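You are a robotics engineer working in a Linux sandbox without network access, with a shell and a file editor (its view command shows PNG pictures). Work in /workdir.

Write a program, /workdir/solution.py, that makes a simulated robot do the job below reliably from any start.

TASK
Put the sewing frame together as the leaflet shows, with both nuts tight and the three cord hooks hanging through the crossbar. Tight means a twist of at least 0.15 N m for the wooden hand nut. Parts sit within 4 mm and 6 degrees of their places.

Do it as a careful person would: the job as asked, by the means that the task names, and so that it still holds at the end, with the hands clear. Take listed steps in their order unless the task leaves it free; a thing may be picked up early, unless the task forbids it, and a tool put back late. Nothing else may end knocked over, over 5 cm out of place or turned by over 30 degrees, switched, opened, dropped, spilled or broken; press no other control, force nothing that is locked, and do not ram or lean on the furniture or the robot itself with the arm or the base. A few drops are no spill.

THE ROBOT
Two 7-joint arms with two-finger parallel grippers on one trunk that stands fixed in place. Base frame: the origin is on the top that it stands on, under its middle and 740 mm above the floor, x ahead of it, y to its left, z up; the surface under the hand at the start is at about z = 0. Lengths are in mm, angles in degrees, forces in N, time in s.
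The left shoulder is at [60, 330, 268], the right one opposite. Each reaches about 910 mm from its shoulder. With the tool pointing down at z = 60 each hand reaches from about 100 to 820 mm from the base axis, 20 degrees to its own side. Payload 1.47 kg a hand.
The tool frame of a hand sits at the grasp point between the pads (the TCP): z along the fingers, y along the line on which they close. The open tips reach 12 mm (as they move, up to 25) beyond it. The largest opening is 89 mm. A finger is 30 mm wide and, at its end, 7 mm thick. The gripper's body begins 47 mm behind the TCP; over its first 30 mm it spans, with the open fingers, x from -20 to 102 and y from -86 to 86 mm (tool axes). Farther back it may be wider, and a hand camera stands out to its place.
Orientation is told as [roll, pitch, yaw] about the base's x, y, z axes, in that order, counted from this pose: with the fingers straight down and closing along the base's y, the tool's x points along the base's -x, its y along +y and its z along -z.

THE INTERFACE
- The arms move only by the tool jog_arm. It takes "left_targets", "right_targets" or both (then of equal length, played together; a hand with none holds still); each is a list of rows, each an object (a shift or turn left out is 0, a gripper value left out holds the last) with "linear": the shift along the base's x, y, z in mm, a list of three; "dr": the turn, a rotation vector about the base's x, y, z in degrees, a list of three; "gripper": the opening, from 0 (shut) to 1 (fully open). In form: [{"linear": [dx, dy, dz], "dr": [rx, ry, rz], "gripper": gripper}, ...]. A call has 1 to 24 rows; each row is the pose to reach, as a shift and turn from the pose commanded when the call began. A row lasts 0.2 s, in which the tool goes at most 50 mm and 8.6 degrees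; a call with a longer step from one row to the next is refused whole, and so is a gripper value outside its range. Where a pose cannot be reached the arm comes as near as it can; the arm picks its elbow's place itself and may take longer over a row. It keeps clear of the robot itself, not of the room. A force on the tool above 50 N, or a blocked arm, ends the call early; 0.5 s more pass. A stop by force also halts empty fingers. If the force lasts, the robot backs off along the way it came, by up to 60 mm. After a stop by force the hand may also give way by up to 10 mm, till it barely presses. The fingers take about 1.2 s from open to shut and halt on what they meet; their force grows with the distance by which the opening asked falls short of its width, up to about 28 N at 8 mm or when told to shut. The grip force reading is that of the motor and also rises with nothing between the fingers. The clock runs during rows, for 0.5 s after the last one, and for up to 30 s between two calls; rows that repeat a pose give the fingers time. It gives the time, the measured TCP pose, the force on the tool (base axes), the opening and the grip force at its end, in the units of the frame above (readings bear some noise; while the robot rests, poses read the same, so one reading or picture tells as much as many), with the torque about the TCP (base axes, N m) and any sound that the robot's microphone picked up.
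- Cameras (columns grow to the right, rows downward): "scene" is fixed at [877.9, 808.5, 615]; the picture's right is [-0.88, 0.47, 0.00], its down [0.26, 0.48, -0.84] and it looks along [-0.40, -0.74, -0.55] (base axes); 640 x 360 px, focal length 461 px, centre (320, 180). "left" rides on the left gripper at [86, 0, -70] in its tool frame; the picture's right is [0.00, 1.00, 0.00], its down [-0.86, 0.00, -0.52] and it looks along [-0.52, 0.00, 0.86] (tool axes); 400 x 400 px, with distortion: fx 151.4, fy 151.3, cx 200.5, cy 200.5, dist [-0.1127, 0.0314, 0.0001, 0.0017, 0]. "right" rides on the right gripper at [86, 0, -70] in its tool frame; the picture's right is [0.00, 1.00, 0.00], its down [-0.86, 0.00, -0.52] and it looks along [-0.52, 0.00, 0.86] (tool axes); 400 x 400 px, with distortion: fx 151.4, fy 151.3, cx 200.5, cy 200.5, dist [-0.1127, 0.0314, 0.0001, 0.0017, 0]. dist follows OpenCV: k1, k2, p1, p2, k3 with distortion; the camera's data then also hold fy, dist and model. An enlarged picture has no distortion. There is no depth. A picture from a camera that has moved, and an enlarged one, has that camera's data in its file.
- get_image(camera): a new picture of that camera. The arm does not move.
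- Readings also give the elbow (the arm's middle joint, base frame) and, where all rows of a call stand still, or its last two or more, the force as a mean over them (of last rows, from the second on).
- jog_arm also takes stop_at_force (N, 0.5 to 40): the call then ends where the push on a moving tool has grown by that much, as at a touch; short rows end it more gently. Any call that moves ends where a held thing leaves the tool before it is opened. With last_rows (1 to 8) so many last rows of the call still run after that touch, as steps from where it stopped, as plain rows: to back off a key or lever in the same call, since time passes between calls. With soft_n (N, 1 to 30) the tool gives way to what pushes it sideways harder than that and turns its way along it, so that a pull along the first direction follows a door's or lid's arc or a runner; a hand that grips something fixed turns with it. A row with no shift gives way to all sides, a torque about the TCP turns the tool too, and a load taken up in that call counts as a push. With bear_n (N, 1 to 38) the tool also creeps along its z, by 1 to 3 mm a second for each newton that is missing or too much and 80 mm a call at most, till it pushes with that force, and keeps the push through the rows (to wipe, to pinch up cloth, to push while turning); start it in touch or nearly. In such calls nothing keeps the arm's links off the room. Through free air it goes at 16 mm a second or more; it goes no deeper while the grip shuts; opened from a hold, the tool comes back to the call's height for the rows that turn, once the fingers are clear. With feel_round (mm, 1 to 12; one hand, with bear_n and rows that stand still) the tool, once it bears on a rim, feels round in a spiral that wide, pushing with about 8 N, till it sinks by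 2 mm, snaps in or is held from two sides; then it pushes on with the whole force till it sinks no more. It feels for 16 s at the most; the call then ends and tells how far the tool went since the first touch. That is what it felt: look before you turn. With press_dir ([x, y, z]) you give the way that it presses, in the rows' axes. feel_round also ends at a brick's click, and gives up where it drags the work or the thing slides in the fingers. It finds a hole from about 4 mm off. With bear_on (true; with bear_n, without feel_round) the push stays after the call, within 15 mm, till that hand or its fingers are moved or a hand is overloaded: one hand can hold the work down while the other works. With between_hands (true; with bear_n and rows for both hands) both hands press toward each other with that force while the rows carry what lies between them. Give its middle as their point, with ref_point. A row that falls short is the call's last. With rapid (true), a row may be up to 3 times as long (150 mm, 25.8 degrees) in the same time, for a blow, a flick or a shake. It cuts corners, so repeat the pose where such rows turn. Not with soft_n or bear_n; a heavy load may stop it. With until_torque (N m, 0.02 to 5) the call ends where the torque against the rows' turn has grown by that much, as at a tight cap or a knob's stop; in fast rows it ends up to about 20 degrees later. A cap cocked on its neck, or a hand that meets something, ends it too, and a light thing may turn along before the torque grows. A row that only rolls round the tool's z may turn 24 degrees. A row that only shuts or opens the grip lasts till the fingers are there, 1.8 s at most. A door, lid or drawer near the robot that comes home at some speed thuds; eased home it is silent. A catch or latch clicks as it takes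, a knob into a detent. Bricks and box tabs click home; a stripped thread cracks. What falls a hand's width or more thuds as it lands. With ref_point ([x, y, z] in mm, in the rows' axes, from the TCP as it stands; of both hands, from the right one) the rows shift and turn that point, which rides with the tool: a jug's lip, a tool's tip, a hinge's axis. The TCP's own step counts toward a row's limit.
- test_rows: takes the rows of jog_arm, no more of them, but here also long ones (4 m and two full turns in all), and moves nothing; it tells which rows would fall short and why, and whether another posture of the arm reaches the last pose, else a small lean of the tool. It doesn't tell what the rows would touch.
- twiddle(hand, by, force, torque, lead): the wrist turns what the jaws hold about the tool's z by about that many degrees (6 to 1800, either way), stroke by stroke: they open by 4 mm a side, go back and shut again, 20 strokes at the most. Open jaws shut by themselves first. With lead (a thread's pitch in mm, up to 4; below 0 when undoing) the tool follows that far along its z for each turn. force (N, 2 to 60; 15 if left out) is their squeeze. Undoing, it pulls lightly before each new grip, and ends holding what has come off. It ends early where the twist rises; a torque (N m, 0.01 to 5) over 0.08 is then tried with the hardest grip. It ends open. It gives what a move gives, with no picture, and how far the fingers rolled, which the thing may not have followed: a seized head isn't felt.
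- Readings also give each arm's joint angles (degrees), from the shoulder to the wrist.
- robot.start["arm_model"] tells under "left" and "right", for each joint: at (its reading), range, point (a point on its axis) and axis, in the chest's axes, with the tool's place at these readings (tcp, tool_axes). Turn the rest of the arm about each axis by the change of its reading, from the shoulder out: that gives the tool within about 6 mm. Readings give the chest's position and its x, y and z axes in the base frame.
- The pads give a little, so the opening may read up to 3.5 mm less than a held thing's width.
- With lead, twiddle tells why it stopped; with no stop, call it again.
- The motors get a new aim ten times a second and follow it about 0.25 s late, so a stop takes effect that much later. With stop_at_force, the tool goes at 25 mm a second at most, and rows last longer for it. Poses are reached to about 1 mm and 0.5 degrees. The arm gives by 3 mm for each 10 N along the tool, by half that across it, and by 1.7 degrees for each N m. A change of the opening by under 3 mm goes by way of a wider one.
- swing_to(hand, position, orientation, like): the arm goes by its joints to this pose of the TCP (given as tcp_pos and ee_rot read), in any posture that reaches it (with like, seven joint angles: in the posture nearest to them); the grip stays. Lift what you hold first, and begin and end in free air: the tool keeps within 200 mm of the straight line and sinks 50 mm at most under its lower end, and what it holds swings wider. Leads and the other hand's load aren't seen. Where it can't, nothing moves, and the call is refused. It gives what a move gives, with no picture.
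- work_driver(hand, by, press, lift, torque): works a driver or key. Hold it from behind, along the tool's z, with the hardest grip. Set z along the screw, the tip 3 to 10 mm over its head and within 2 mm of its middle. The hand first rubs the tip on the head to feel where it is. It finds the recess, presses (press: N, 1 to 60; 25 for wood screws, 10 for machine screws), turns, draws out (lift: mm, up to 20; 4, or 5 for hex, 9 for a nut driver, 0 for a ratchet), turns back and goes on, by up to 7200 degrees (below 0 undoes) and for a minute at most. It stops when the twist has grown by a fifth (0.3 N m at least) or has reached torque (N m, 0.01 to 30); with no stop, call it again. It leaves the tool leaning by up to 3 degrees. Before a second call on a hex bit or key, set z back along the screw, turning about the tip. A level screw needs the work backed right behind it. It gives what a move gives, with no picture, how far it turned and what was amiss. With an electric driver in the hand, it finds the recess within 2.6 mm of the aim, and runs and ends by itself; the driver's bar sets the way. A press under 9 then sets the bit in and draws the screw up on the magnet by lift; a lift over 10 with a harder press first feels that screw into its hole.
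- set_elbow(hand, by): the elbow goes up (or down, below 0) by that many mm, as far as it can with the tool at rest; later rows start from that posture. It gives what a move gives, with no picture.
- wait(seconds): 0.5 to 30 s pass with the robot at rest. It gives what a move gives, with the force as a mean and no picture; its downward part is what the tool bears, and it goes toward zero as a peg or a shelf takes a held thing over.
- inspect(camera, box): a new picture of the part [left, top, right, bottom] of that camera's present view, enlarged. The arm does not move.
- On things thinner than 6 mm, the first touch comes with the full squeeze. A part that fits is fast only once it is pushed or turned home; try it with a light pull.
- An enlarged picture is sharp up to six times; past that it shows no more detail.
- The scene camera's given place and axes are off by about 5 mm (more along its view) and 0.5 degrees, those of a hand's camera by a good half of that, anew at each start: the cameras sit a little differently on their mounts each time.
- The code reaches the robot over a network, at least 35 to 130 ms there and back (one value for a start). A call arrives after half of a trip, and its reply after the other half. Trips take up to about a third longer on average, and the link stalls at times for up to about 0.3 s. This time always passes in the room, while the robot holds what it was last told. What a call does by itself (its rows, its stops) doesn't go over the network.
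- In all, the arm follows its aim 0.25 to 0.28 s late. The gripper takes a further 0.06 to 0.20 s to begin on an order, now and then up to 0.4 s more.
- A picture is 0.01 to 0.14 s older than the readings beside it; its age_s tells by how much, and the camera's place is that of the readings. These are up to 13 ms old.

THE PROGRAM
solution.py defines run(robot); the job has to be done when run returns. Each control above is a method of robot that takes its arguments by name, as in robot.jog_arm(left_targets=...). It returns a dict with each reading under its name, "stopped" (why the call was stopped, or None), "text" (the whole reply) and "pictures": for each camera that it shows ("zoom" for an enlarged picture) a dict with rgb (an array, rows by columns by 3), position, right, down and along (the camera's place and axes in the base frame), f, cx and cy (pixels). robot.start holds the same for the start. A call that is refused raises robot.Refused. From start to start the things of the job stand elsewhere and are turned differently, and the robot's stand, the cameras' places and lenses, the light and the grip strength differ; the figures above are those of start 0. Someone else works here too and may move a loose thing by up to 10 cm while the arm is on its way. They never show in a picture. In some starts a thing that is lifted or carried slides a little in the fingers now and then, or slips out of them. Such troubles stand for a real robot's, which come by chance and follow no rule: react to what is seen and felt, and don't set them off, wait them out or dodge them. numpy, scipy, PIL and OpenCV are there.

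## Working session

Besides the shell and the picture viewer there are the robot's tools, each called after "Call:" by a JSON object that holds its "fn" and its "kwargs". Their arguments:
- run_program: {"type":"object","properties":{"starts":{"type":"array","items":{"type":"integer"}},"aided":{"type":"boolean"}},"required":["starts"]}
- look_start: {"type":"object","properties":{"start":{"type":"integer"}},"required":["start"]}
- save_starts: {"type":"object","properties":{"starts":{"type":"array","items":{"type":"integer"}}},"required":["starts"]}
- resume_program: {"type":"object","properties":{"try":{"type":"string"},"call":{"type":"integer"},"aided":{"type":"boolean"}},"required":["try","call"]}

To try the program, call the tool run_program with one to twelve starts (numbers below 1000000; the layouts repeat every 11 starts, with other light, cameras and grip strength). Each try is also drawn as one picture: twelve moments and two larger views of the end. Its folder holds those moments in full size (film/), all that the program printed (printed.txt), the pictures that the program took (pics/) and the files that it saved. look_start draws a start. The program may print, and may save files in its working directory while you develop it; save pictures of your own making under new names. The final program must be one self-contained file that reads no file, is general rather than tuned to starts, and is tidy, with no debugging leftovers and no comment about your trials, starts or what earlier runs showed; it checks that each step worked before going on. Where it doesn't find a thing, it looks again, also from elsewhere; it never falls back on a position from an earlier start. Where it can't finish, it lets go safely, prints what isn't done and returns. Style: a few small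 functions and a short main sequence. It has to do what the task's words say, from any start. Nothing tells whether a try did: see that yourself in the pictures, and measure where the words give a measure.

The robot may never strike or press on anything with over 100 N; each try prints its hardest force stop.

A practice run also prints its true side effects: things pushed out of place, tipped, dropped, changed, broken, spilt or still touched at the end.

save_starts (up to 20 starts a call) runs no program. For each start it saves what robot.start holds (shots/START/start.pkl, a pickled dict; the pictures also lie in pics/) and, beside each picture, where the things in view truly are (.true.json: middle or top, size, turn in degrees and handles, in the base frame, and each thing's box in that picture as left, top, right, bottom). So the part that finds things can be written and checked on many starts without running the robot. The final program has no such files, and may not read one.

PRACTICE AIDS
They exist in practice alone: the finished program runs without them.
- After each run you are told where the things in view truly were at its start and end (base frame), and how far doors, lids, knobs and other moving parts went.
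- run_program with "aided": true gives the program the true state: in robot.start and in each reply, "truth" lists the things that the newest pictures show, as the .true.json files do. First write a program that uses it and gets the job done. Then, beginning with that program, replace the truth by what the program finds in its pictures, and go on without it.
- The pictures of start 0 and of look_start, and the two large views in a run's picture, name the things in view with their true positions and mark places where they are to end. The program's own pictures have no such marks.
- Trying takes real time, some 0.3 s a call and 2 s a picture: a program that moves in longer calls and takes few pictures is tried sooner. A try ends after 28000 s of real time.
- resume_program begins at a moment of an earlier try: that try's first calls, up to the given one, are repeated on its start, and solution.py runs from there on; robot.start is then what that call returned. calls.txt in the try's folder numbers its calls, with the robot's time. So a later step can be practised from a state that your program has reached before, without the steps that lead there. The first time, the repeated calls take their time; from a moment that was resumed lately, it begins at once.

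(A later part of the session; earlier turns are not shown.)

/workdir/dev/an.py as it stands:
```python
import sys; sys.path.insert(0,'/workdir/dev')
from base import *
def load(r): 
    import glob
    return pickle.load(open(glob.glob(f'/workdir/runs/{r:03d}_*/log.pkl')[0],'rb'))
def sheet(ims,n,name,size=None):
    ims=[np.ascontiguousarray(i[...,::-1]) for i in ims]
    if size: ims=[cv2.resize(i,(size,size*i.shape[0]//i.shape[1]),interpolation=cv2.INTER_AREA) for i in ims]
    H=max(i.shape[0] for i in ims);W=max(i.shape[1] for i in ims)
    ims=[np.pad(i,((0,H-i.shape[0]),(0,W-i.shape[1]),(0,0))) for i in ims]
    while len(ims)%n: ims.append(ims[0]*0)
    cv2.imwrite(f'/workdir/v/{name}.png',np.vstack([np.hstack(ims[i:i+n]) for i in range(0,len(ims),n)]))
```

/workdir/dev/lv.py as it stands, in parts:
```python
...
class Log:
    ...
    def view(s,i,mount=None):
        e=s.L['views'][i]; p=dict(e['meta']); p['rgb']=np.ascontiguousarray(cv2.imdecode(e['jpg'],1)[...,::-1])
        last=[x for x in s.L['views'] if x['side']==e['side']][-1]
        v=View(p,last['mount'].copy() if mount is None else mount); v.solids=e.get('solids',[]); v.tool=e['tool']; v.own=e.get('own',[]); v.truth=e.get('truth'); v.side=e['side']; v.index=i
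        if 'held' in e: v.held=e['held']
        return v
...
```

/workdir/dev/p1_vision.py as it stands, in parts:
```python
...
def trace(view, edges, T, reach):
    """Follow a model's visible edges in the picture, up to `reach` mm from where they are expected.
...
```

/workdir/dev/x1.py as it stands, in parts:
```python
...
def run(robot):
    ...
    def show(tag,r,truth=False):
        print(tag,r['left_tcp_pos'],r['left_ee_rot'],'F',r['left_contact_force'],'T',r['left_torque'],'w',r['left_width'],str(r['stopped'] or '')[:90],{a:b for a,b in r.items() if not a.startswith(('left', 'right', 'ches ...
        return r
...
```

View /workdir/v/a.png

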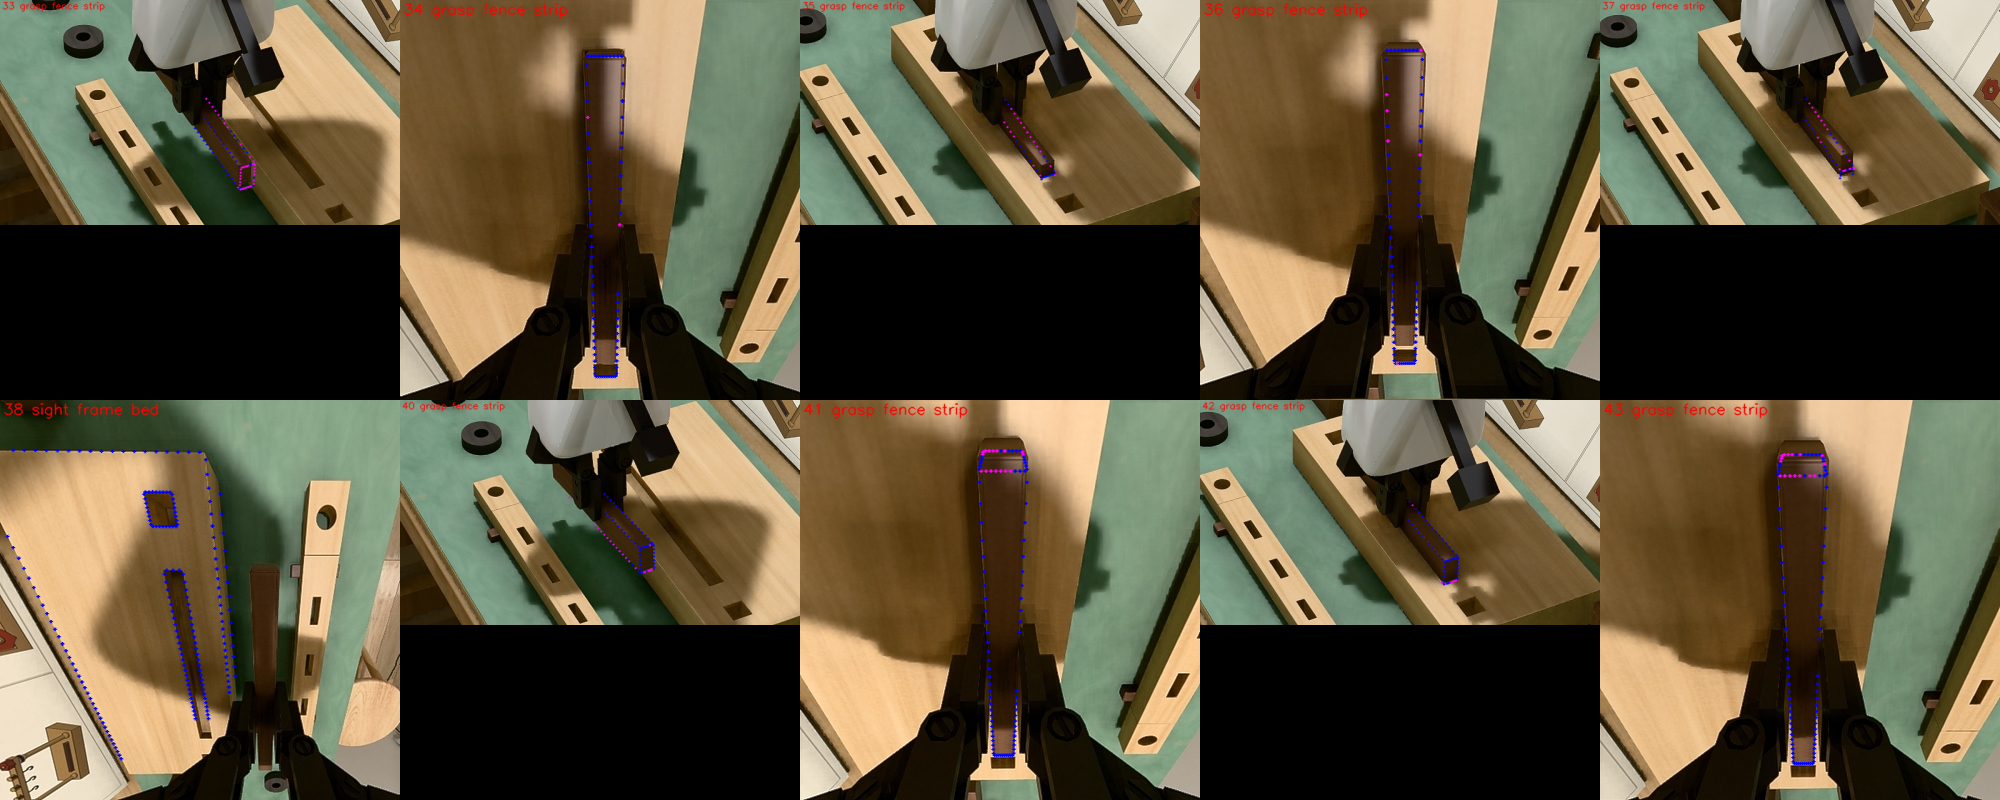

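```bash
cd /workdir; python - <<'E'
import re,numpy as np
for s in range(11):
    out=[];cur=None
    for l in open(f'runs/014_start{s}/trace.txt'):
        if '====' in l: cur=[l.split('====')[1].split()[0][:3],'',0,'']; out.append(cur)
        m=re.search(r'grasp .* ([\d.]+) moved \[(.*?)\].*TRUE-est \[(.*?)\] yaw (\S+) tilt (\S+)',l)
        if m and not cur[1]:
            mv=np.array(m.group(2).split(),float); te=np.array(m.group(3).split(),float)
            cur[1]=f"{-mv[2]+te[2]:+.0f}"+(f"t{m.group(5)}" if m.group(5)!='0' else '')
        if 'inplace' in l: cur[2]+=1
        if re.search(r'jog . \[(9|13)\]',l): cur[3]+='!'
    print(s,' '.join(f"{a}:{b}{'*'*(c-1)}{d}" for a,b,c,d in out))
E
grep -A14 "==== cord" runs/014_start9/trace.txt | grep -v sight | cut -c1-170;  grep -A14 "==== cord" runs/014_start3/trace.txt | grep "grasp\|seat" | cut -c1-170; grep -A14 "==== cord" runs/014_start7/trace.txt | grep "grasp\|seat" | cut -c1-170; grep -A8 "==== hand" runs/014_start2/trace.txt | cut -c1-170
```

```text
0 fen:+0 upr:+0 upr:-0 col:+2 col:+0 cro:+0 han:+0 han:+3 cor:+0 cor:+0 cor:-0t1
1 fen:-0 upr:+0 upr:-0 col:-0 col:+0 cro:+1 han:+0 han:+0 cor:-0 cor:-0 cor:-0
2 fen:+0 upr:-0 upr:-0 col:+0 col:+1 cro:+0 han:+6t1 han: han:
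3 fen:+0! upr:+0*!!! upr:+0*!!! col:+1 col:+1 cro:-0 han:-0 han:+0 cor:-1 cor:+0 cor:-1
4 fen:+1*****!!!!!!!!!
5 fen:-0t1*!! upr:-0 upr:-0!! col:-0 col:+0 cro:-0 han:+0 han:-0 cor:+0 cor:+1 cor:+0
6 fen:
7 fen: fen:+1t1 upr:+0! upr:-0 col:+0 col:-1 cro:-0 han:-0 han:+0 cor:-0 cor:+0 cor:-0
8 fen:-0t1 upr:-0 upr:+0 col:-0 col:+0 cro:-0 han:-0 han:+1 cor:-1 cor:+0 cor:-0
9 fen:+0t1! upr:-0 upr:+0 col:+0 col:+0 cro:+1 han:-0 han:-0 cor:-0 cor:-0! cor:-1
10 fen:-0*!!! upr:+0t1! upr:-0! col:+0 col:-0 cro:+0 han:+0 han:+0 cor:-1 cor:-0 cor:+0t1
 723.6 c277 v96 ==== cord hook -50.0
 743.3 c288 v100 grasp cord hook 0.77 moved [-0.1 -0.1  0.   0.  -0.1  1.6] w 19.4 yaw -1.7 TRUE-est [-0.2  0.1 -0. ] yaw -1.0 tilt 0
 757.1 c296 v102 inplace cord hook 0.79 moved [-12.4   0.1   4.3   0.   -7.   -0. ] w 19.4 yaw -0.5 TRUE-est [-0.4  9.4  4.6] yaw 1.0 tilt 0
 757.1 c296 v102 lowered True -4.1
 759.7 c299 v103 seat cord hook 0.8 [ 1.3 -0.3 -1.1  0.6  0.  -0.2] TRUE-est [-0.6 -0.2  0.1] yaw 1.0 tilt 0
 759.7 c299 v103 ==== cord hook 0
 780.4 c312 v107 grasp cord hook 0.7 moved [-0.2  0.  -0.  -0.  -0.4 -0.9] w 19.0 yaw 0.9 TRUE-est [-0.4  0.2 -0.5] yaw -13.0 tilt 0
 788.3 c316 v108    . jog l [5] [430.9, 24.5, 277.9] F [0.4, 0.2, -0.1]  
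 789.9 c317 v108    . jog l [9] [430.6, 24.9, 275.8] F [0.9, 0.2, -3.2]  
 794.2 c319 v109 inplace cord hook 0.77 moved [-9.2 -0.1  3.3 -0.  -4.9  0. ] w 19.0 yaw -0.6 TRUE-est [-0.1  6.4  3.1] yaw -13.0 tilt 1
 794.2 c319 v109 lowered True -3.1
 796.9 c322 v110 seat cord hook 0.77 [-0.7 -2.1 -1.4  0.2 -0.1 -0.5] TRUE-est [-0.8  0.1  0.4] yaw -13.0 tilt 0
 796.9 c322 v110 ==== cord hook 50.0
 815.2 c333 v114 grasp cord hook 0.7 moved [ 0.  -0.1 -0.  -0.  -0.2  3.3] w 19.9 yaw -3.2 TRUE-est [-0.8 -0.2 -0.7] yaw 0.0 tilt 0
 831.3 c342 v115    . jog l [5] [433.4, 77.3, 234.9] F [0.3, -0.4, 0.4]  
 831.3 c343 v116 inplace cord hook 0.78 moved [-12.5   0.1   4.4   0.   -7.   -0. ] w 19.9 yaw -0.2 TRUE-est [-1.8  8.8  4. ] yaw 3.0 tilt 0
 831.3 c343 v116 lowered True -3.5
 834.0 c346 v117 seat cord hook 0.85 [ 0.9 -0.6 -1.9  0.4  0.2 -0.1] TRUE-est [-1.   0.7  0.9] yaw 3.0 tilt 0
 839.2 c348 v117 end cpu 61.761236414
 777.9 c310 v107 grasp cord hook 0.75 moved [ 0.1 -0.1 -0.  -0.1 -0.2 -0.3] w 19.5 yaw 1.1 TRUE-est [-0.3 -1.2 -0.7] yaw 1.0 tilt 0
 797.2 c323 v110 seat cord hook 0.83 [ 0.9 -0.1 -2.6  0.   0.2  0.1] TRUE-est [0.1 0.2 1.6] yaw 0.0 tilt 0
 817.2 c335 v114 grasp cord hook 0.71 moved [-0.7 -0.1  0.  -0.2 -0.5 -0.2] w 19.5 yaw 0.5 TRUE-est [-0.6 -0.4  0.5] yaw 0.0 tilt 0
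 836.4 c348 v117 seat cord hook 0.82 [ 0.4  0.1 -1.8  0.4  0.   0. ] TRUE-est [-0.8 -0.1  0.8] yaw -8.0 tilt 0
 856.0 c360 v121 grasp cord hook 0.7 moved [ 0.  -0.  -0.  -0.2 -0.2 -0.8] w 19.7 yaw 1.2 TRUE-est [-0.2 -0.7 -0.6] yaw 0.0 tilt 0
 870.7 c369 v124 seat cord hook 0.85 [-0.  -0.8 -2.2  0.1  0.1  0.1] TRUE-est [-0.5  0.5  1.2] yaw 0.0 tilt 0
 753.4 c294 v107 grasp cord hook 0.74 moved [ 0.1 -0.5 -0.   0.   0.1  1. ] w 19.4 yaw -0.8 TRUE-est [-0.1  0.8 -0.1] yaw 0.0 tilt 0
 771.4 c307 v110 seat cord hook 0.78 [ 0.6 -0.8 -0.9  0.6 -0.1  0.2] TRUE-est [-0.1  0.7 -0.1] yaw 1.0 tilt 0
 788.9 c317 v114 grasp cord hook 0.69 moved [ 0.3 -0.2  0.   0.   0.1 -0.9] w 19.8 yaw 0.9 TRUE-est [-0.1  0.3  0.2] yaw 0.0 tilt 0
 806.1 c329 v117 seat cord hook 0.8 [-0.5 -0.7 -1.5  0.3 -0.1  0.1] TRUE-est [-0.2  0.5  0.5] yaw -1.0 tilt 0
 823.0 c339 v121 grasp cord hook 0.68 moved [ 0.  -0.1 -0.  -0.1 -0.2 12.8] w 19.3 yaw -12.6 TRUE-est [-0.1  0.5 -0.5] yaw -9.0 tilt 0
 837.3 c348 v124 seat cord hook 0.69 [-0.8 -1.9 -1.2  1.5  0.1  0.1] TRUE-est [ 0.2 -0.5  0.2] yaw 4.0 tilt 0
 307.4 c212 v88 ==== hand nut -112.0
 314.4 c215 v89 sight l hand nut 15 [452.3 231.7  12. ] -0.2
 316.6 c217 v90 sight l hand nut 10 [452.1 232.2  12. ] 0.1
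 324.9 c221 v91 sight l frame bed 8 [397.2  26.4  12. ] 0.1
 324.9 c222 v92 grasp hand nut 0.75 moved [-1.4  0.3 -4.7  0.  -2.2 -0.1] w 33.6 yaw 60.1 TRUE-est [2.5 0.1 0.8] yaw 60.0 tilt 1
 324.9 c223 v93 tip -112.0 lean [-0.1  0.3 -0. ]
 333.0 c227 v93    . jog l [5] [432.7, -85.4, 239.4] F [-0.8, -0.2, 1.6]  
 333.0 c228 v94 inplace hand nut 0.74 moved [-0.3 -0.   0.   0.  -0.5 -0. ] w 33.6 yaw 60.2 TRUE-est [2.9 0.6 1.1] yaw 60.0 tilt 0
 333.0 c228 v94 lowered True 8.8
--
 462.6 c240 v94 ==== hand nut -112.0
 463.9 c241 v94    . jog l [] [429.1, -45.9, 304.2] F [0.1, 0.9, -0.4] None {'the left upper arm leant on something, up to 40 N': '', 'hardest press of base, trunk or arm
 463.9 c241 v94 TROUBLE the left hand did not get there: None
 464.9 c242 v94    . jog l [] [428.9, -45.7, 304.3] F [0.5, 0.2, 0.6] None {'hardest press of base, trunk or arm so far': '60 N', 'stops so far': 1}
 464.9 c242 v94 ==== hand nut -112.0
 465.9 c243 v94    . jog l [] [427.3, -42.1, 306.2] F [-0.5, 0.2, 0.1] None {'hardest press of base, trunk or arm so far': '60 N', 'stops so far': 1}
 465.9 c243 v94 TROUBLE the left hand did not get there: None
 466.9 c244 v94    . jog l [] [427.4, -42.1, 306.1] F [-0.1, 0.8, -0.8] None {'hardest press of base, trunk or arm so far': '60 N', 'stops so far': 1}
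 466.9 c244 v94 TROUBLE gave up
 466.9 c244 v94 Traceback (most recent call last):
  File "solution.py", line 1175, in run
    try: _run(_Robot(robot))
         ~~~~^^^^^^^^^^^^^^^
```

```bash
cd /workdir; sed -n '/==== fence/,/==== collar/p' runs/014_start3/trace.txt | grep -v "sight . \(upr\|fence\)" | cut -c1-150; sed -n '/==== fence/,/==== upright 1/p' runs/014_start10/trace.txt | grep -v "sight . \(upr\|fence\)"| cut -c1-150;  sed -n '/==== fence/,/==== upright 1/p' runs/014_start5/trace.txt | grep -v "sight . \(upr\|fence\)"| cut -c1-150; grep -h "mount" runs/014_start{3,5,10}/trace.txt | cut -c1-150; cd dev; python - <<'E'
from lv import *
L=Log(14,2)
for n,k,r in L.calls:
    if 316<r['time']<462: print(n[:3],r['time'],r['left_ee_rot'][2],r['left_joint angles'],r['left_elbow'])
E
```

```text
  98.1 c50 v30 ==== fence strip 0
 115.4 c60 v33 sight l frame bed 8 [398.6  26.3  12. ] 0.7
 115.4 c62 v35 grasp fence strip 0.67 moved [ 0.5 -0.2  0.  -0.   0.4 -0.5] w 11.8 yaw 1.3 TRUE-est [-0.6 -1.2  0.3] yaw 1.0 tilt 0
 122.4 c65 v35    . jog l [5] [433.0, 26.6, 81.5] F [-0.2, -0.4, -0.7]  
 124.2 c66 v35    . jog l [9] [433.7, 26.0, 75.5] F [0.1, 0.1, 0.3]  
 124.2 c68 v37 inplace fence strip 0.65 moved [-0.2 -0.2  0.  -0.  -0.5 -0. ] w 11.8 yaw 0.6 TRUE-est [ 0.2 -1.2  0.5] yaw 0.0 tilt 1
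 124.2 c68 v37 lowered True 0.9
 127.1 c72 v39 seat fence strip 0.71 [ 0.3  0.3 -0.6  0.2 -0.  -0. ] TRUE-est [-0.9 -1.   0.6] yaw 0.0 tilt 0
 127.1 c72 v39 ==== upright 112.0
 153.0 c84 v42 sight r frame bed 8 [398.6  28.8  12. ] -0.1
 153.0 c87 v45 grasp upright 0.68 moved [ 0.3 -0.5  0.   0.2  0.2  1.3] w 11.8 yaw -0.5 TRUE-est [ 0.6 -0.8  0.2] yaw 1.0 tilt 0
 164.6 c94 v45    . jog r [5] [435.2, 141.0, 237.6] F [0.5, -0.1, 0.9]  
 166.3 c95 v45    . jog r [9] [434.5, 141.0, 237.7] F [0.1, 0.7, 1.1]  
 168.0 c96 v45    . jog r [13] [433.2, 140.9, 236.6] F [-0.3, -0.3, 1.0]  
 168.0 c99 v48 inplace upright 0.53 moved [ 0.8  0.8  0.  -0.1  0.2 -0. ] w 11.8 yaw 0.0 TRUE-est [ 0.7 -0.2  0.2] yaw 2.0 tilt 0
 171.8 c101 v48    . jog r [5] [434.3, 141.1, 237.7] F [-0.7, 0.8, -0.1]  
 173.3 c102 v48    . jog r [9] [434.9, 139.3, 236.9] F [0.1, 1.0, -0.1]  
 176.8 c106 v51 inplace upright 0.56 moved [-0.5 -0.1 -0.   0.  -0.1  0. ] w 11.8 yaw -0.2 TRUE-est [ 0.2 -0.4  0.2] yaw 1.0 tilt 1
 176.8 c106 v51 lowered True 0.8
 180.4 c110 v53 seat upright 0.53 [-1.1 -0.6  0.8  0.1  0.1  0. ] TRUE-est [ 0.1 -1.  -0.8] yaw 1.0 tilt 0
 180.4 c110 v53 ==== upright -112.0
 203.9 c124 v56 sight r frame bed 8 [398.1  27.9  12. ] 0.1
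 203.9 c127 v59 grasp upright 0.46 moved [-0.8 -0.1  0.   0.1 -0.2  0.7] w 11.4 yaw -0.8 TRUE-est [-0.3 -0.9  0.1] yaw 0.0 tilt 0
 215.3 c134 v59    . jog r [5] [433.7, -82.4, 238.0] F [-0.3, 0.3, 0.6]  
 216.7 c135 v59    . jog r [9] [434.6, -81.8, 238.3] F [0.7, -0.3, 1.1]  
 218.4 c136 v59    . jog r [13] [435.8, -81.3, 237.9] F [-0.1, -1.5, 0.7]  
 218.4 c139 v62 inplace upright 0.42 moved [-3.   0.1 -0.8 -0.1 -1.8  0. ] w 11.4 yaw -0.1 TRUE-est [-2.2 -0.8 -0.6] yaw 2.0 tilt 2
 222.9 c142 v62    . jog r [5] [437.6, -84.6, 236.3] F [0.5, -0.3, -0.4]  
 224.5 c143 v62    . jog r [9] [436.8, -83.8, 236.1] F [-0.3, 0.2, 0.5]  
 227.9 c147 v65 inplace upright 0.52 moved [ 0.4  0.3  0.   0.1  0.2 -0. ] w 11.4 yaw -0.3 TRUE-est [-1.6 -0.6 -0.7] yaw 1.0 tilt 1
 227.9 c147 v65 lowered True 1.1
 231.6 c151 v67 seat upright 0.48 [ 0.3  0.2  1.7  0.2  0.3 -0. ] TRUE-est [-1.1 -0.8 -1.7] yaw 0.0 tilt 0
 231.6 c151 v67 ==== collar 112.0
  95.7 c50 v29 ==== fence strip 0
 112.6 c60 v32 sight l frame bed 8 [398.7 127.2  12. ] 0.2
 112.6 c62 v34 grasp fence strip 0.67 moved [-0.  -0.2  0.  -0.   0.  -0.1] w 12.2 yaw 0.3 TRUE-est [-0.5 -0.8 -0.1] yaw 0.0 tilt 0
 121.0 c67 v34    . jog l [5] [434.1, 126.5, 83.7] F [-0.8, 1.3, 0.6]  
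 122.6 c68 v34    . jog l [9] [433.9, 126.4, 79.3] F [-1.4, 0.9, 2.1]  
 124.3 c69 v34    . jog l [13] [433.9, 126.5, 79.1] F [-0.2, 0.5, 0.5]  
 124.3 c71 v36 inplace fence strip 0.67 moved [-1.   0.1  0.3  0.  -3.  -0. ] w 12.2 yaw 0.1 TRUE-est [-0.5 -0.4  0.3] yaw 0.0 tilt 3
 133.0 c78 v36    . jog l [5] [433.8, 128.0, 78.7] F [-0.1, -0.5, -0.1]  
 134.6 c79 v36    . jog l [9] [433.9, 127.0, 74.3] F [-0.9, 0.8, 0.3]  
 136.0 c82 v38 inplace fence strip 0.69 moved [ 0.9  0.  -0.8  0.   3.2 -0.1] w 12.2 yaw 0.1 TRUE-est [-0.6 -0.3  0.6] yaw 0.0 tilt 0
 136.0 c82 v38 lowered True -0.0
 139.1 c86 v40 seat fence strip 0.79 [ 0.6  0.3 -0.7 -0.4  0.  -0. ] TRUE-est [-0.4 -0.7  0.7] yaw 0.0 tilt 0
 139.1 c86 v40 ==== upright 112.0
  95.2 c49 v29 ==== fence strip 0
 114.9 c62 v32 sight l frame bed 8 [398.  -73.4  12. ] 0.2
 114.9 c64 v34 grasp fence strip 0.62 moved [ 0.   0.   0.   0.   0.1 -0. ] w 11.8 yaw 0.3 TRUE-est [ 0.6  0.4 -0. ] yaw 0.0 tilt 1
 121.5 c67 v34    . jog l [5] [434.9, -73.9, 84.4] F [0.4, 0.4, 0.2]  
 122.9 c68 v34    . jog l [9] [435.1, -74.0, 84.4] F [-1.3, 1.5, 1.2]  
 124.4 c69 v34    . jog l [13] [435.5, -74.4, 84.3] F [-1.2, -0.3, 0.4]  
 124.4 c71 v36 inplace fence strip 0.71 moved [ 0.   0.2  0.   0.  -0.3 -0. ] w 11.8 yaw 0.3 TRUE-est [0.3 0.5 0.1] yaw 0.0 tilt 0
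 133.0 c78 v36    . jog l [5] [433.5, -72.9, 75.3] F [-0.2, -0.7, 0.6]  
 133.0 c80 v38 inplace fence strip 0.69 moved [-0.2 -0.  -0.  -0.  -0.1  0. ] w 11.8 yaw 0.2 TRUE-est [0.2 0.7 0.3] yaw 0.0 tilt 0
 133.0 c80 v38 lowered True 0.3
 135.7 c84 v40 seat fence strip 0.73 [ 0.4  0.6  0.1  0.4 -0.  -0. ] TRUE-est [-0.3  0.7 -0.1] yaw 0.0 tilt 0
 135.7 c84 v40 ==== upright 112.0
  65.4 c35 v24 mount right [0.25, 1.33, -8.82, -0.05, -0.22, -0.12] [398.   28.1  12. ] rpy[0. 0. 0.]
  92.3 c47 v29 mount left [0.02, -0.81, -5.07, -0.06, 0.56, -0.33] [398.7  27.3  12. ] rpy[0.  0.  0.7]
  98.1 c50 v30 mount scene True [4.77, -3.23, -6.06, -0.3, -0.05, -0.28]
 536.6 c253 v95    . jog l [0.41000000000000003] [432.5, -84.5, 235.9] F [0.2, -0.7, -0.6] stopped in row 16 (left hand): the torque grew by the amoun
 752.9 c294 v102    . jog l [0.34] [432.8, 140.0, 233.9] F [-0.5, -1.1, 0.6] stopped in row 22 (left hand): the torque grew by the amount asked; the c
  62.7 c34 v23 mount right [-0.71, -1.15, 0.86, -0.04, -0.53, 0.01] [398.1 -73.5  12. ] rpy[ 0.   0.  -0.3]
  88.7 c46 v28 mount left [-1.58, -0.84, -0.18, -0.08, 0.28, -0.02] [397.9 -73.4  12. ] rpy[0.  0.  0.2]
  95.2 c49 v29 mount scene True [15.97, 8.46, -6.92, -0.06, -1.19, 0.37]
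 505.7 c236 v90    . jog l [0.07] [433.3, -184.6, 236.4] F [0.0, -0.3, -0.4] stopped in row 6 (left hand): the torque grew by the amount asked; the co
 709.7 c273 v97    . jog l [0.31] [433.6, 39.3, 237.9] F [0.2, -0.7, -0.2] stopped in row 20 (left hand): the torque grew by the amount asked; the com
  63.9 c34 v23 mount right [-4.24, -0.54, -0.77, 0.42, 0.1, 0.2] [398.5 127.6  12. ] rpy[0.  0.  0.2]
  90.7 c47 v28 mount left [-0.47, -2.25, -6.55, -0.15, 0.43, 0.07] [398.9 127.1  12. ] rpy[0.  0.  0.2]
  95.7 c50 v29 mount scene True [-5.42, -2.58, -13.42, -0.66, -0.25, 0.02]
 546.8 c263 v94    . jog l [0.31] [433.1, 14.5, 235.2] F [0.5, -0.3, -0.2] stopped in row 12 (left hand): the torque grew by the amount asked; the com
 762.1 c302 v101    . jog l [0.36] [433.6, 238.8, 235.4] F [1.0, -0.5, 1.3] stopped in row 19 (left hand): the torque grew by the amount asked; the co
jog 316.6 120.2 [22.4, 6.0, -8.1, 142.3, 1.7, 31.8, -46.9] [140.4, 306.3, 554.7]
jog 318.6 120.2 [22.1, 8.7, -7.8, 142.7, 2.6, 28.6, -47.8] [150.4, 301.3, 551.5]
jog 319.9 120.2 [22.1, 8.7, -7.8, 142.7, 2.6, 28.6, -47.8] [150.4, 301.3, 551.5]
jog 324.9 -179.8 [40.7, 16.4, 9.0, 84.4, -2.6, 79.2, 50.0] [156.8, 233.6, 532.8]
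jog 327.4 -179.8 [41.0, 15.0, 8.9, 91.8, -4.2, 72.0, 51.0] [148.2, 243.0, 539.0]
jog 328.4 -179.8 [41.0, 15.0, 8.9, 91.8, -4.3, 72.0, 51.0] [148.2, 243.0, 539.0]
jog 329.4 -179.8 [41.1, 15.0, 8.9, 91.8, -4.3, 72.0, 51.2] [148.2, 243.0, 539.0]
jog 333.0 -179.8 [40.9, 15.8, 9.0, 95.5, -4.3, 67.7, 51.3] [153.0, 240.1, 534.6]
twi 341.8 90.3 [28.8, 16.4, 23.1, 96.2, -8.6, 67.5, -35.5] [163.4, 250.4, 536.7]
jog 347.1 -109.7 [43.5, 16.9, 5.2, 93.8, -1.3, 69.4, 119.3] [154.7, 233.0, 532.7]
jog 348.5 -89.6 [45.3, 16.8, 3.1, 93.9, -0.6, 69.2, 138.9] [153.3, 230.6, 533.8]
twi 380.6 90.5 [26.3, 18.2, 24.9, 94.2, -7.1, 69.4, -36.8] [172.5, 248.2, 531.8]
jog 385.9 -109.6 [42.4, 16.8, 6.3, 94.2, -1.7, 69.0, 119.4] [154.7, 233.6, 533.2]
jog 387.3 -89.6 [44.4, 16.7, 4.2, 94.4, -1.1, 68.8, 139.2] [151.2, 233.2, 532.3]
twi 419.6 90.2 [26.0, 18.7, 25.6, 93.9, -7.9, 69.6, -36.6] [175.6, 247.7, 529.3]
jog 425.0 -102.9 [42.7, 16.9, 6.1, 94.5, -1.8, 68.5, 126.3] [152.8, 233.9, 531.6]
jog 426.2 -89.6 [44.0, 16.8, 4.7, 94.6, -1.3, 68.5, 139.3] [154.7, 232.4, 533.6]
twi 458.5 -15.0 [14.1, 21.2, 40.3, 94.2, -14.5, 70.1, -137.5] [190.9, 262.6, 527.7]
jog 461.2 -76.8 [-9.9, 55.1, 90.8, 91.2, -55.6, 89.7, -175.3] [304.2, 318.1, 433.2]
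```

```bash
cd /workdir/dev; python - <<'E'
from lv import *
ims=[]
for s,idx in ((9,(99,106,113,109)),(7,(120,123)),(3,(113,116))):
    L=Log(14,s)
    for i in idx:
        v=L.view(i); ims.append(v.picture['rgb'].copy()); cv2.putText(ims[-1],f'{s}:{i}',(3,14),0,.5,(255,0,0),1)
sheet(ims,4,'a',450)
E
```

```text
(no output)
```

View /workdir/v/a.png

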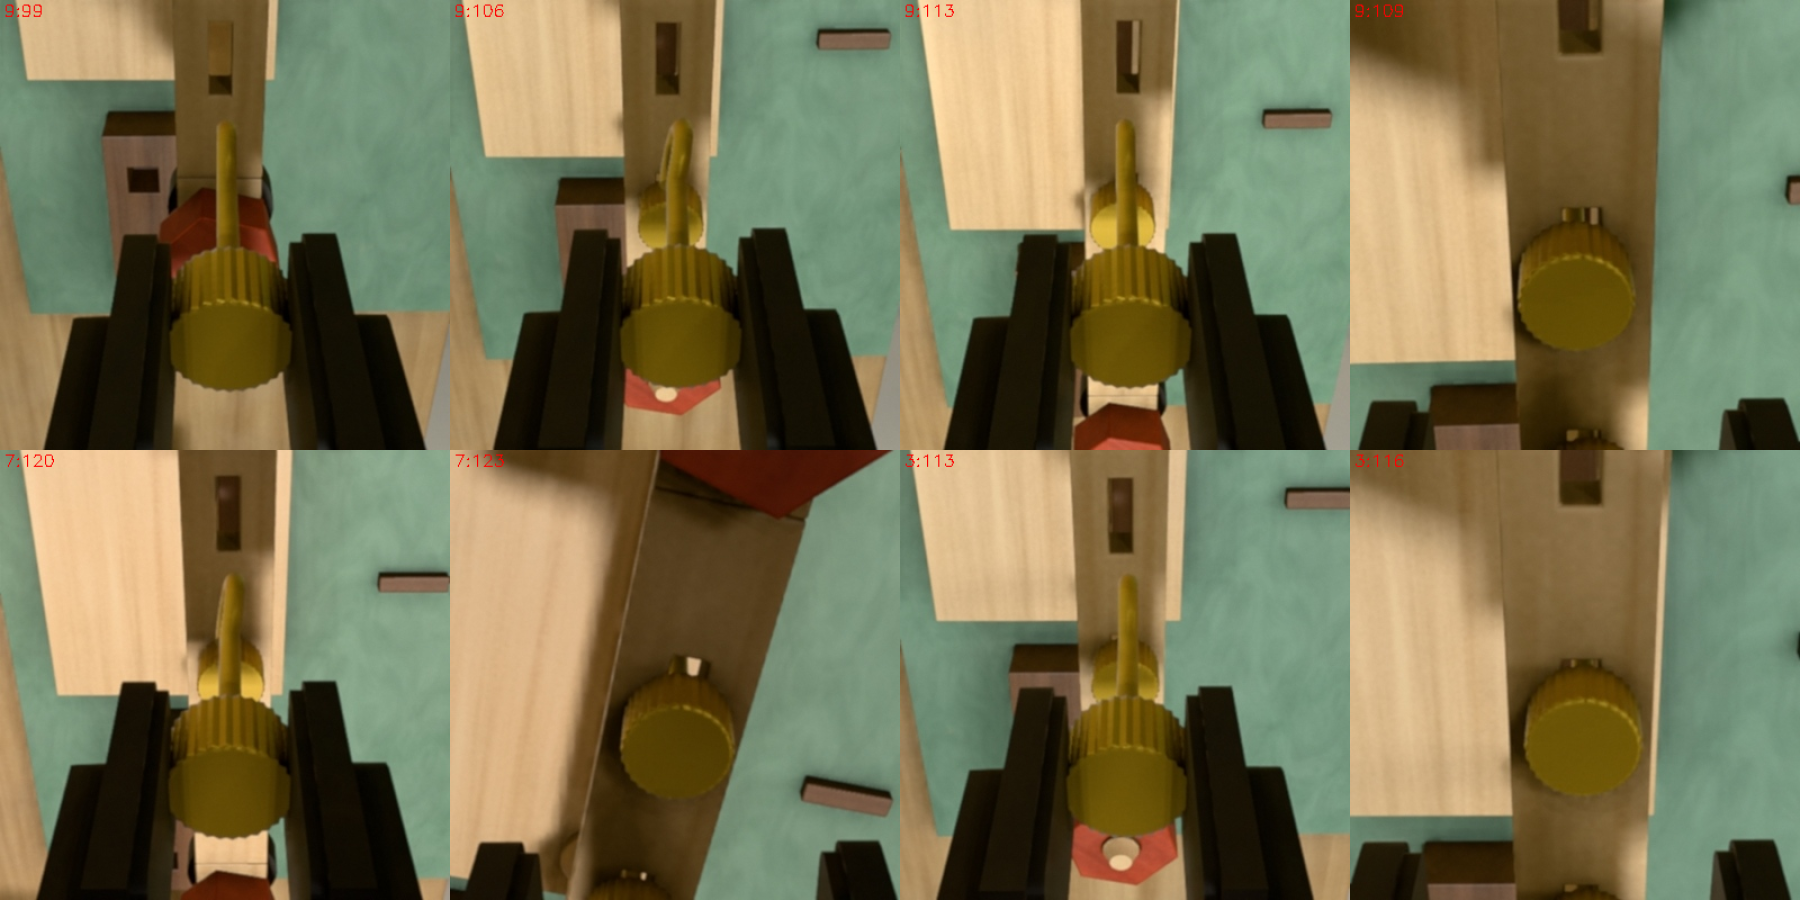

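```bash
cd /workdir; cut -c1-120 runs/014_start11/trace.txt | head -18; sed -n '/==== cord hook 0/,/==== cord hook 50/p' runs/014_start3/trace.txt | cut -c1-150; cd dev; python - <<'E'
from lv import *
L=Log(14,3)
for n,k,r in L.calls:
    if 817<r['time']<837: print(n[:3],r['time'],r['left_tcp_pos'],r['left_ee_rot'],r['left_contact_force'],r['left_width'])
L=Log(14,11)
ims=[]
for i in (0,13,14,15,19,23):
    v=L.view(i); ims.append(v.picture['rgb'].copy()); cv2.putText(ims[-1],f'{i}',(3,14),0,.5,(255,0,0),1)
sheet(ims,3,'a',450)
E
```

```text
  12.3 c11 v5 sight l frame bed 20 [396.7 132.8  12. ] 0.2
  12.3 c12 v6 sight r crossbar 20 [538.6 129.5  20. ] 179.9
  12.3 c13 v7 sight l hook rack 20 [595. 243.  12.] 0.1
  12.3 c14 v8 sight r stand 20 [ 388.9 -115.8   12. ] -0.1
  12.3 c15 v9 sight l fence strip 20 [535.  372.6  12. ] 0.1
  12.3 c16 v10 sight l upright 20 [388.2 -70.2  16. ] -0.1
  12.3 c17 v11 sight l upright 20 [ 387.9 -148.6   16. ] -0.1
  12.3 c18 v12 sight l collar 20 [510.8 -71.2  12. ] -0.0
  12.3 c19 v13 sight r collar 20 [ 513.2 -155.4   12. ] -0.0
  12.3 c20 v14 sight l hand nut 20 [451.2 332.3  12. ] -1.7
  12.3 c21 v15 sight l hand nut 20 [450.9 411.1  12. ] -1.3
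  54.8 c39 v27 TROUBLE not found: cord hook
  54.8 c39 v27 Traceback (most recent call last):
  File "solution.py", line 1175, in run
    try: _run(_Robot(robot))
         ~~~~^^^^^^^^^^^^^^^
  File "solution.py", line 1092, in run
    bench.survey()
 797.2 c323 v110 ==== cord hook 0
 801.4 c325 v111 sight l cord hook 15 [353.4 272.4  27. ] 0.2
 803.3 c327 v112 sight l cord hook 10 [353.1 272.7  27. ] 0.2
 817.2 c334 v113 sight l frame bed 8 [398.4  27.9  12. ] 0.5
 817.2 c335 v114 grasp cord hook 0.71 moved [-0.7 -0.1  0.  -0.2 -0.5 -0.2] w 19.5 yaw 0.5 TRUE-est [-0.6 -0.4  0.5] yaw 0.0 tilt 0
 817.2 c336 v115 sight l crossbar 8 [433.6  28.2 194.5] 0.6
 833.4 c345 v116 inplace cord hook 0.68 moved [-7.7 -0.1  3.2 -0.  -4.3  0. ] w 19.1 yaw 0.5 TRUE-est [-0.5  5.6  3.2] yaw -7.0 tilt 0
 833.4 c345 v116 lowered True -3.2
 836.4 c348 v117 seat cord hook 0.82 [ 0.4  0.1 -1.8  0.4  0.   0. ] TRUE-est [-0.8 -0.1  0.8] yaw -8.0 tilt 0
 836.4 c348 v117 ==== cord hook 50.0
jog 817.2 [435.1, 30.2, 330.0] [0.2, -0.2, -89.8] [0.3, 0.3, -0.1] 19.5
jog 821.1 [433.6, 27.3, 301.7] [-0.2, 0.1, -89.8] [-0.5, 0.2, -0.6] 19.1
jog 822.2 [434.0, 28.2, 301.5] [-0.2, 0.1, -89.8] [-0.4, -0.3, 0.4] 19.1
jog 823.2 [434.0, 28.1, 301.5] [-0.2, 0.1, -89.9] [-0.1, 1.0, -0.1] 19.1
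jog 824.3 [433.3, 26.9, 302.6] [-0.2, 0.1, -89.9] [-1.0, 0.3, -1.1] 19.1
jog 825.3 [434.1, 28.4, 301.3] [-0.2, 0.1, -89.8] [-0.3, -0.4, -0.7] 19.1
jog 826.3 [433.3, 27.4, 301.1] [-0.2, 0.1, -89.9] [0.4, -0.9, -0.3] 19.1
jog 831.8 [433.2, 27.1, 243.8] [-0.2, 0.1, -89.9] [-0.4, 0.2, -1.6] 19.1
jog 833.4 [434.2, 27.7, 236.2] [-0.2, 0.0, -89.9] [-0.8, 0.7, 3.7] 19.1
jog 835.1 [433.5, 28.2, 233.9] [0.1, 0.4, -89.9] [0.6, 0.8, 0.1] 35.2
jog 836.4 [431.2, 28.3, 288.8] [0.2, 0.4, -89.8] [0.0, -0.1, -0.6] 35.2
```

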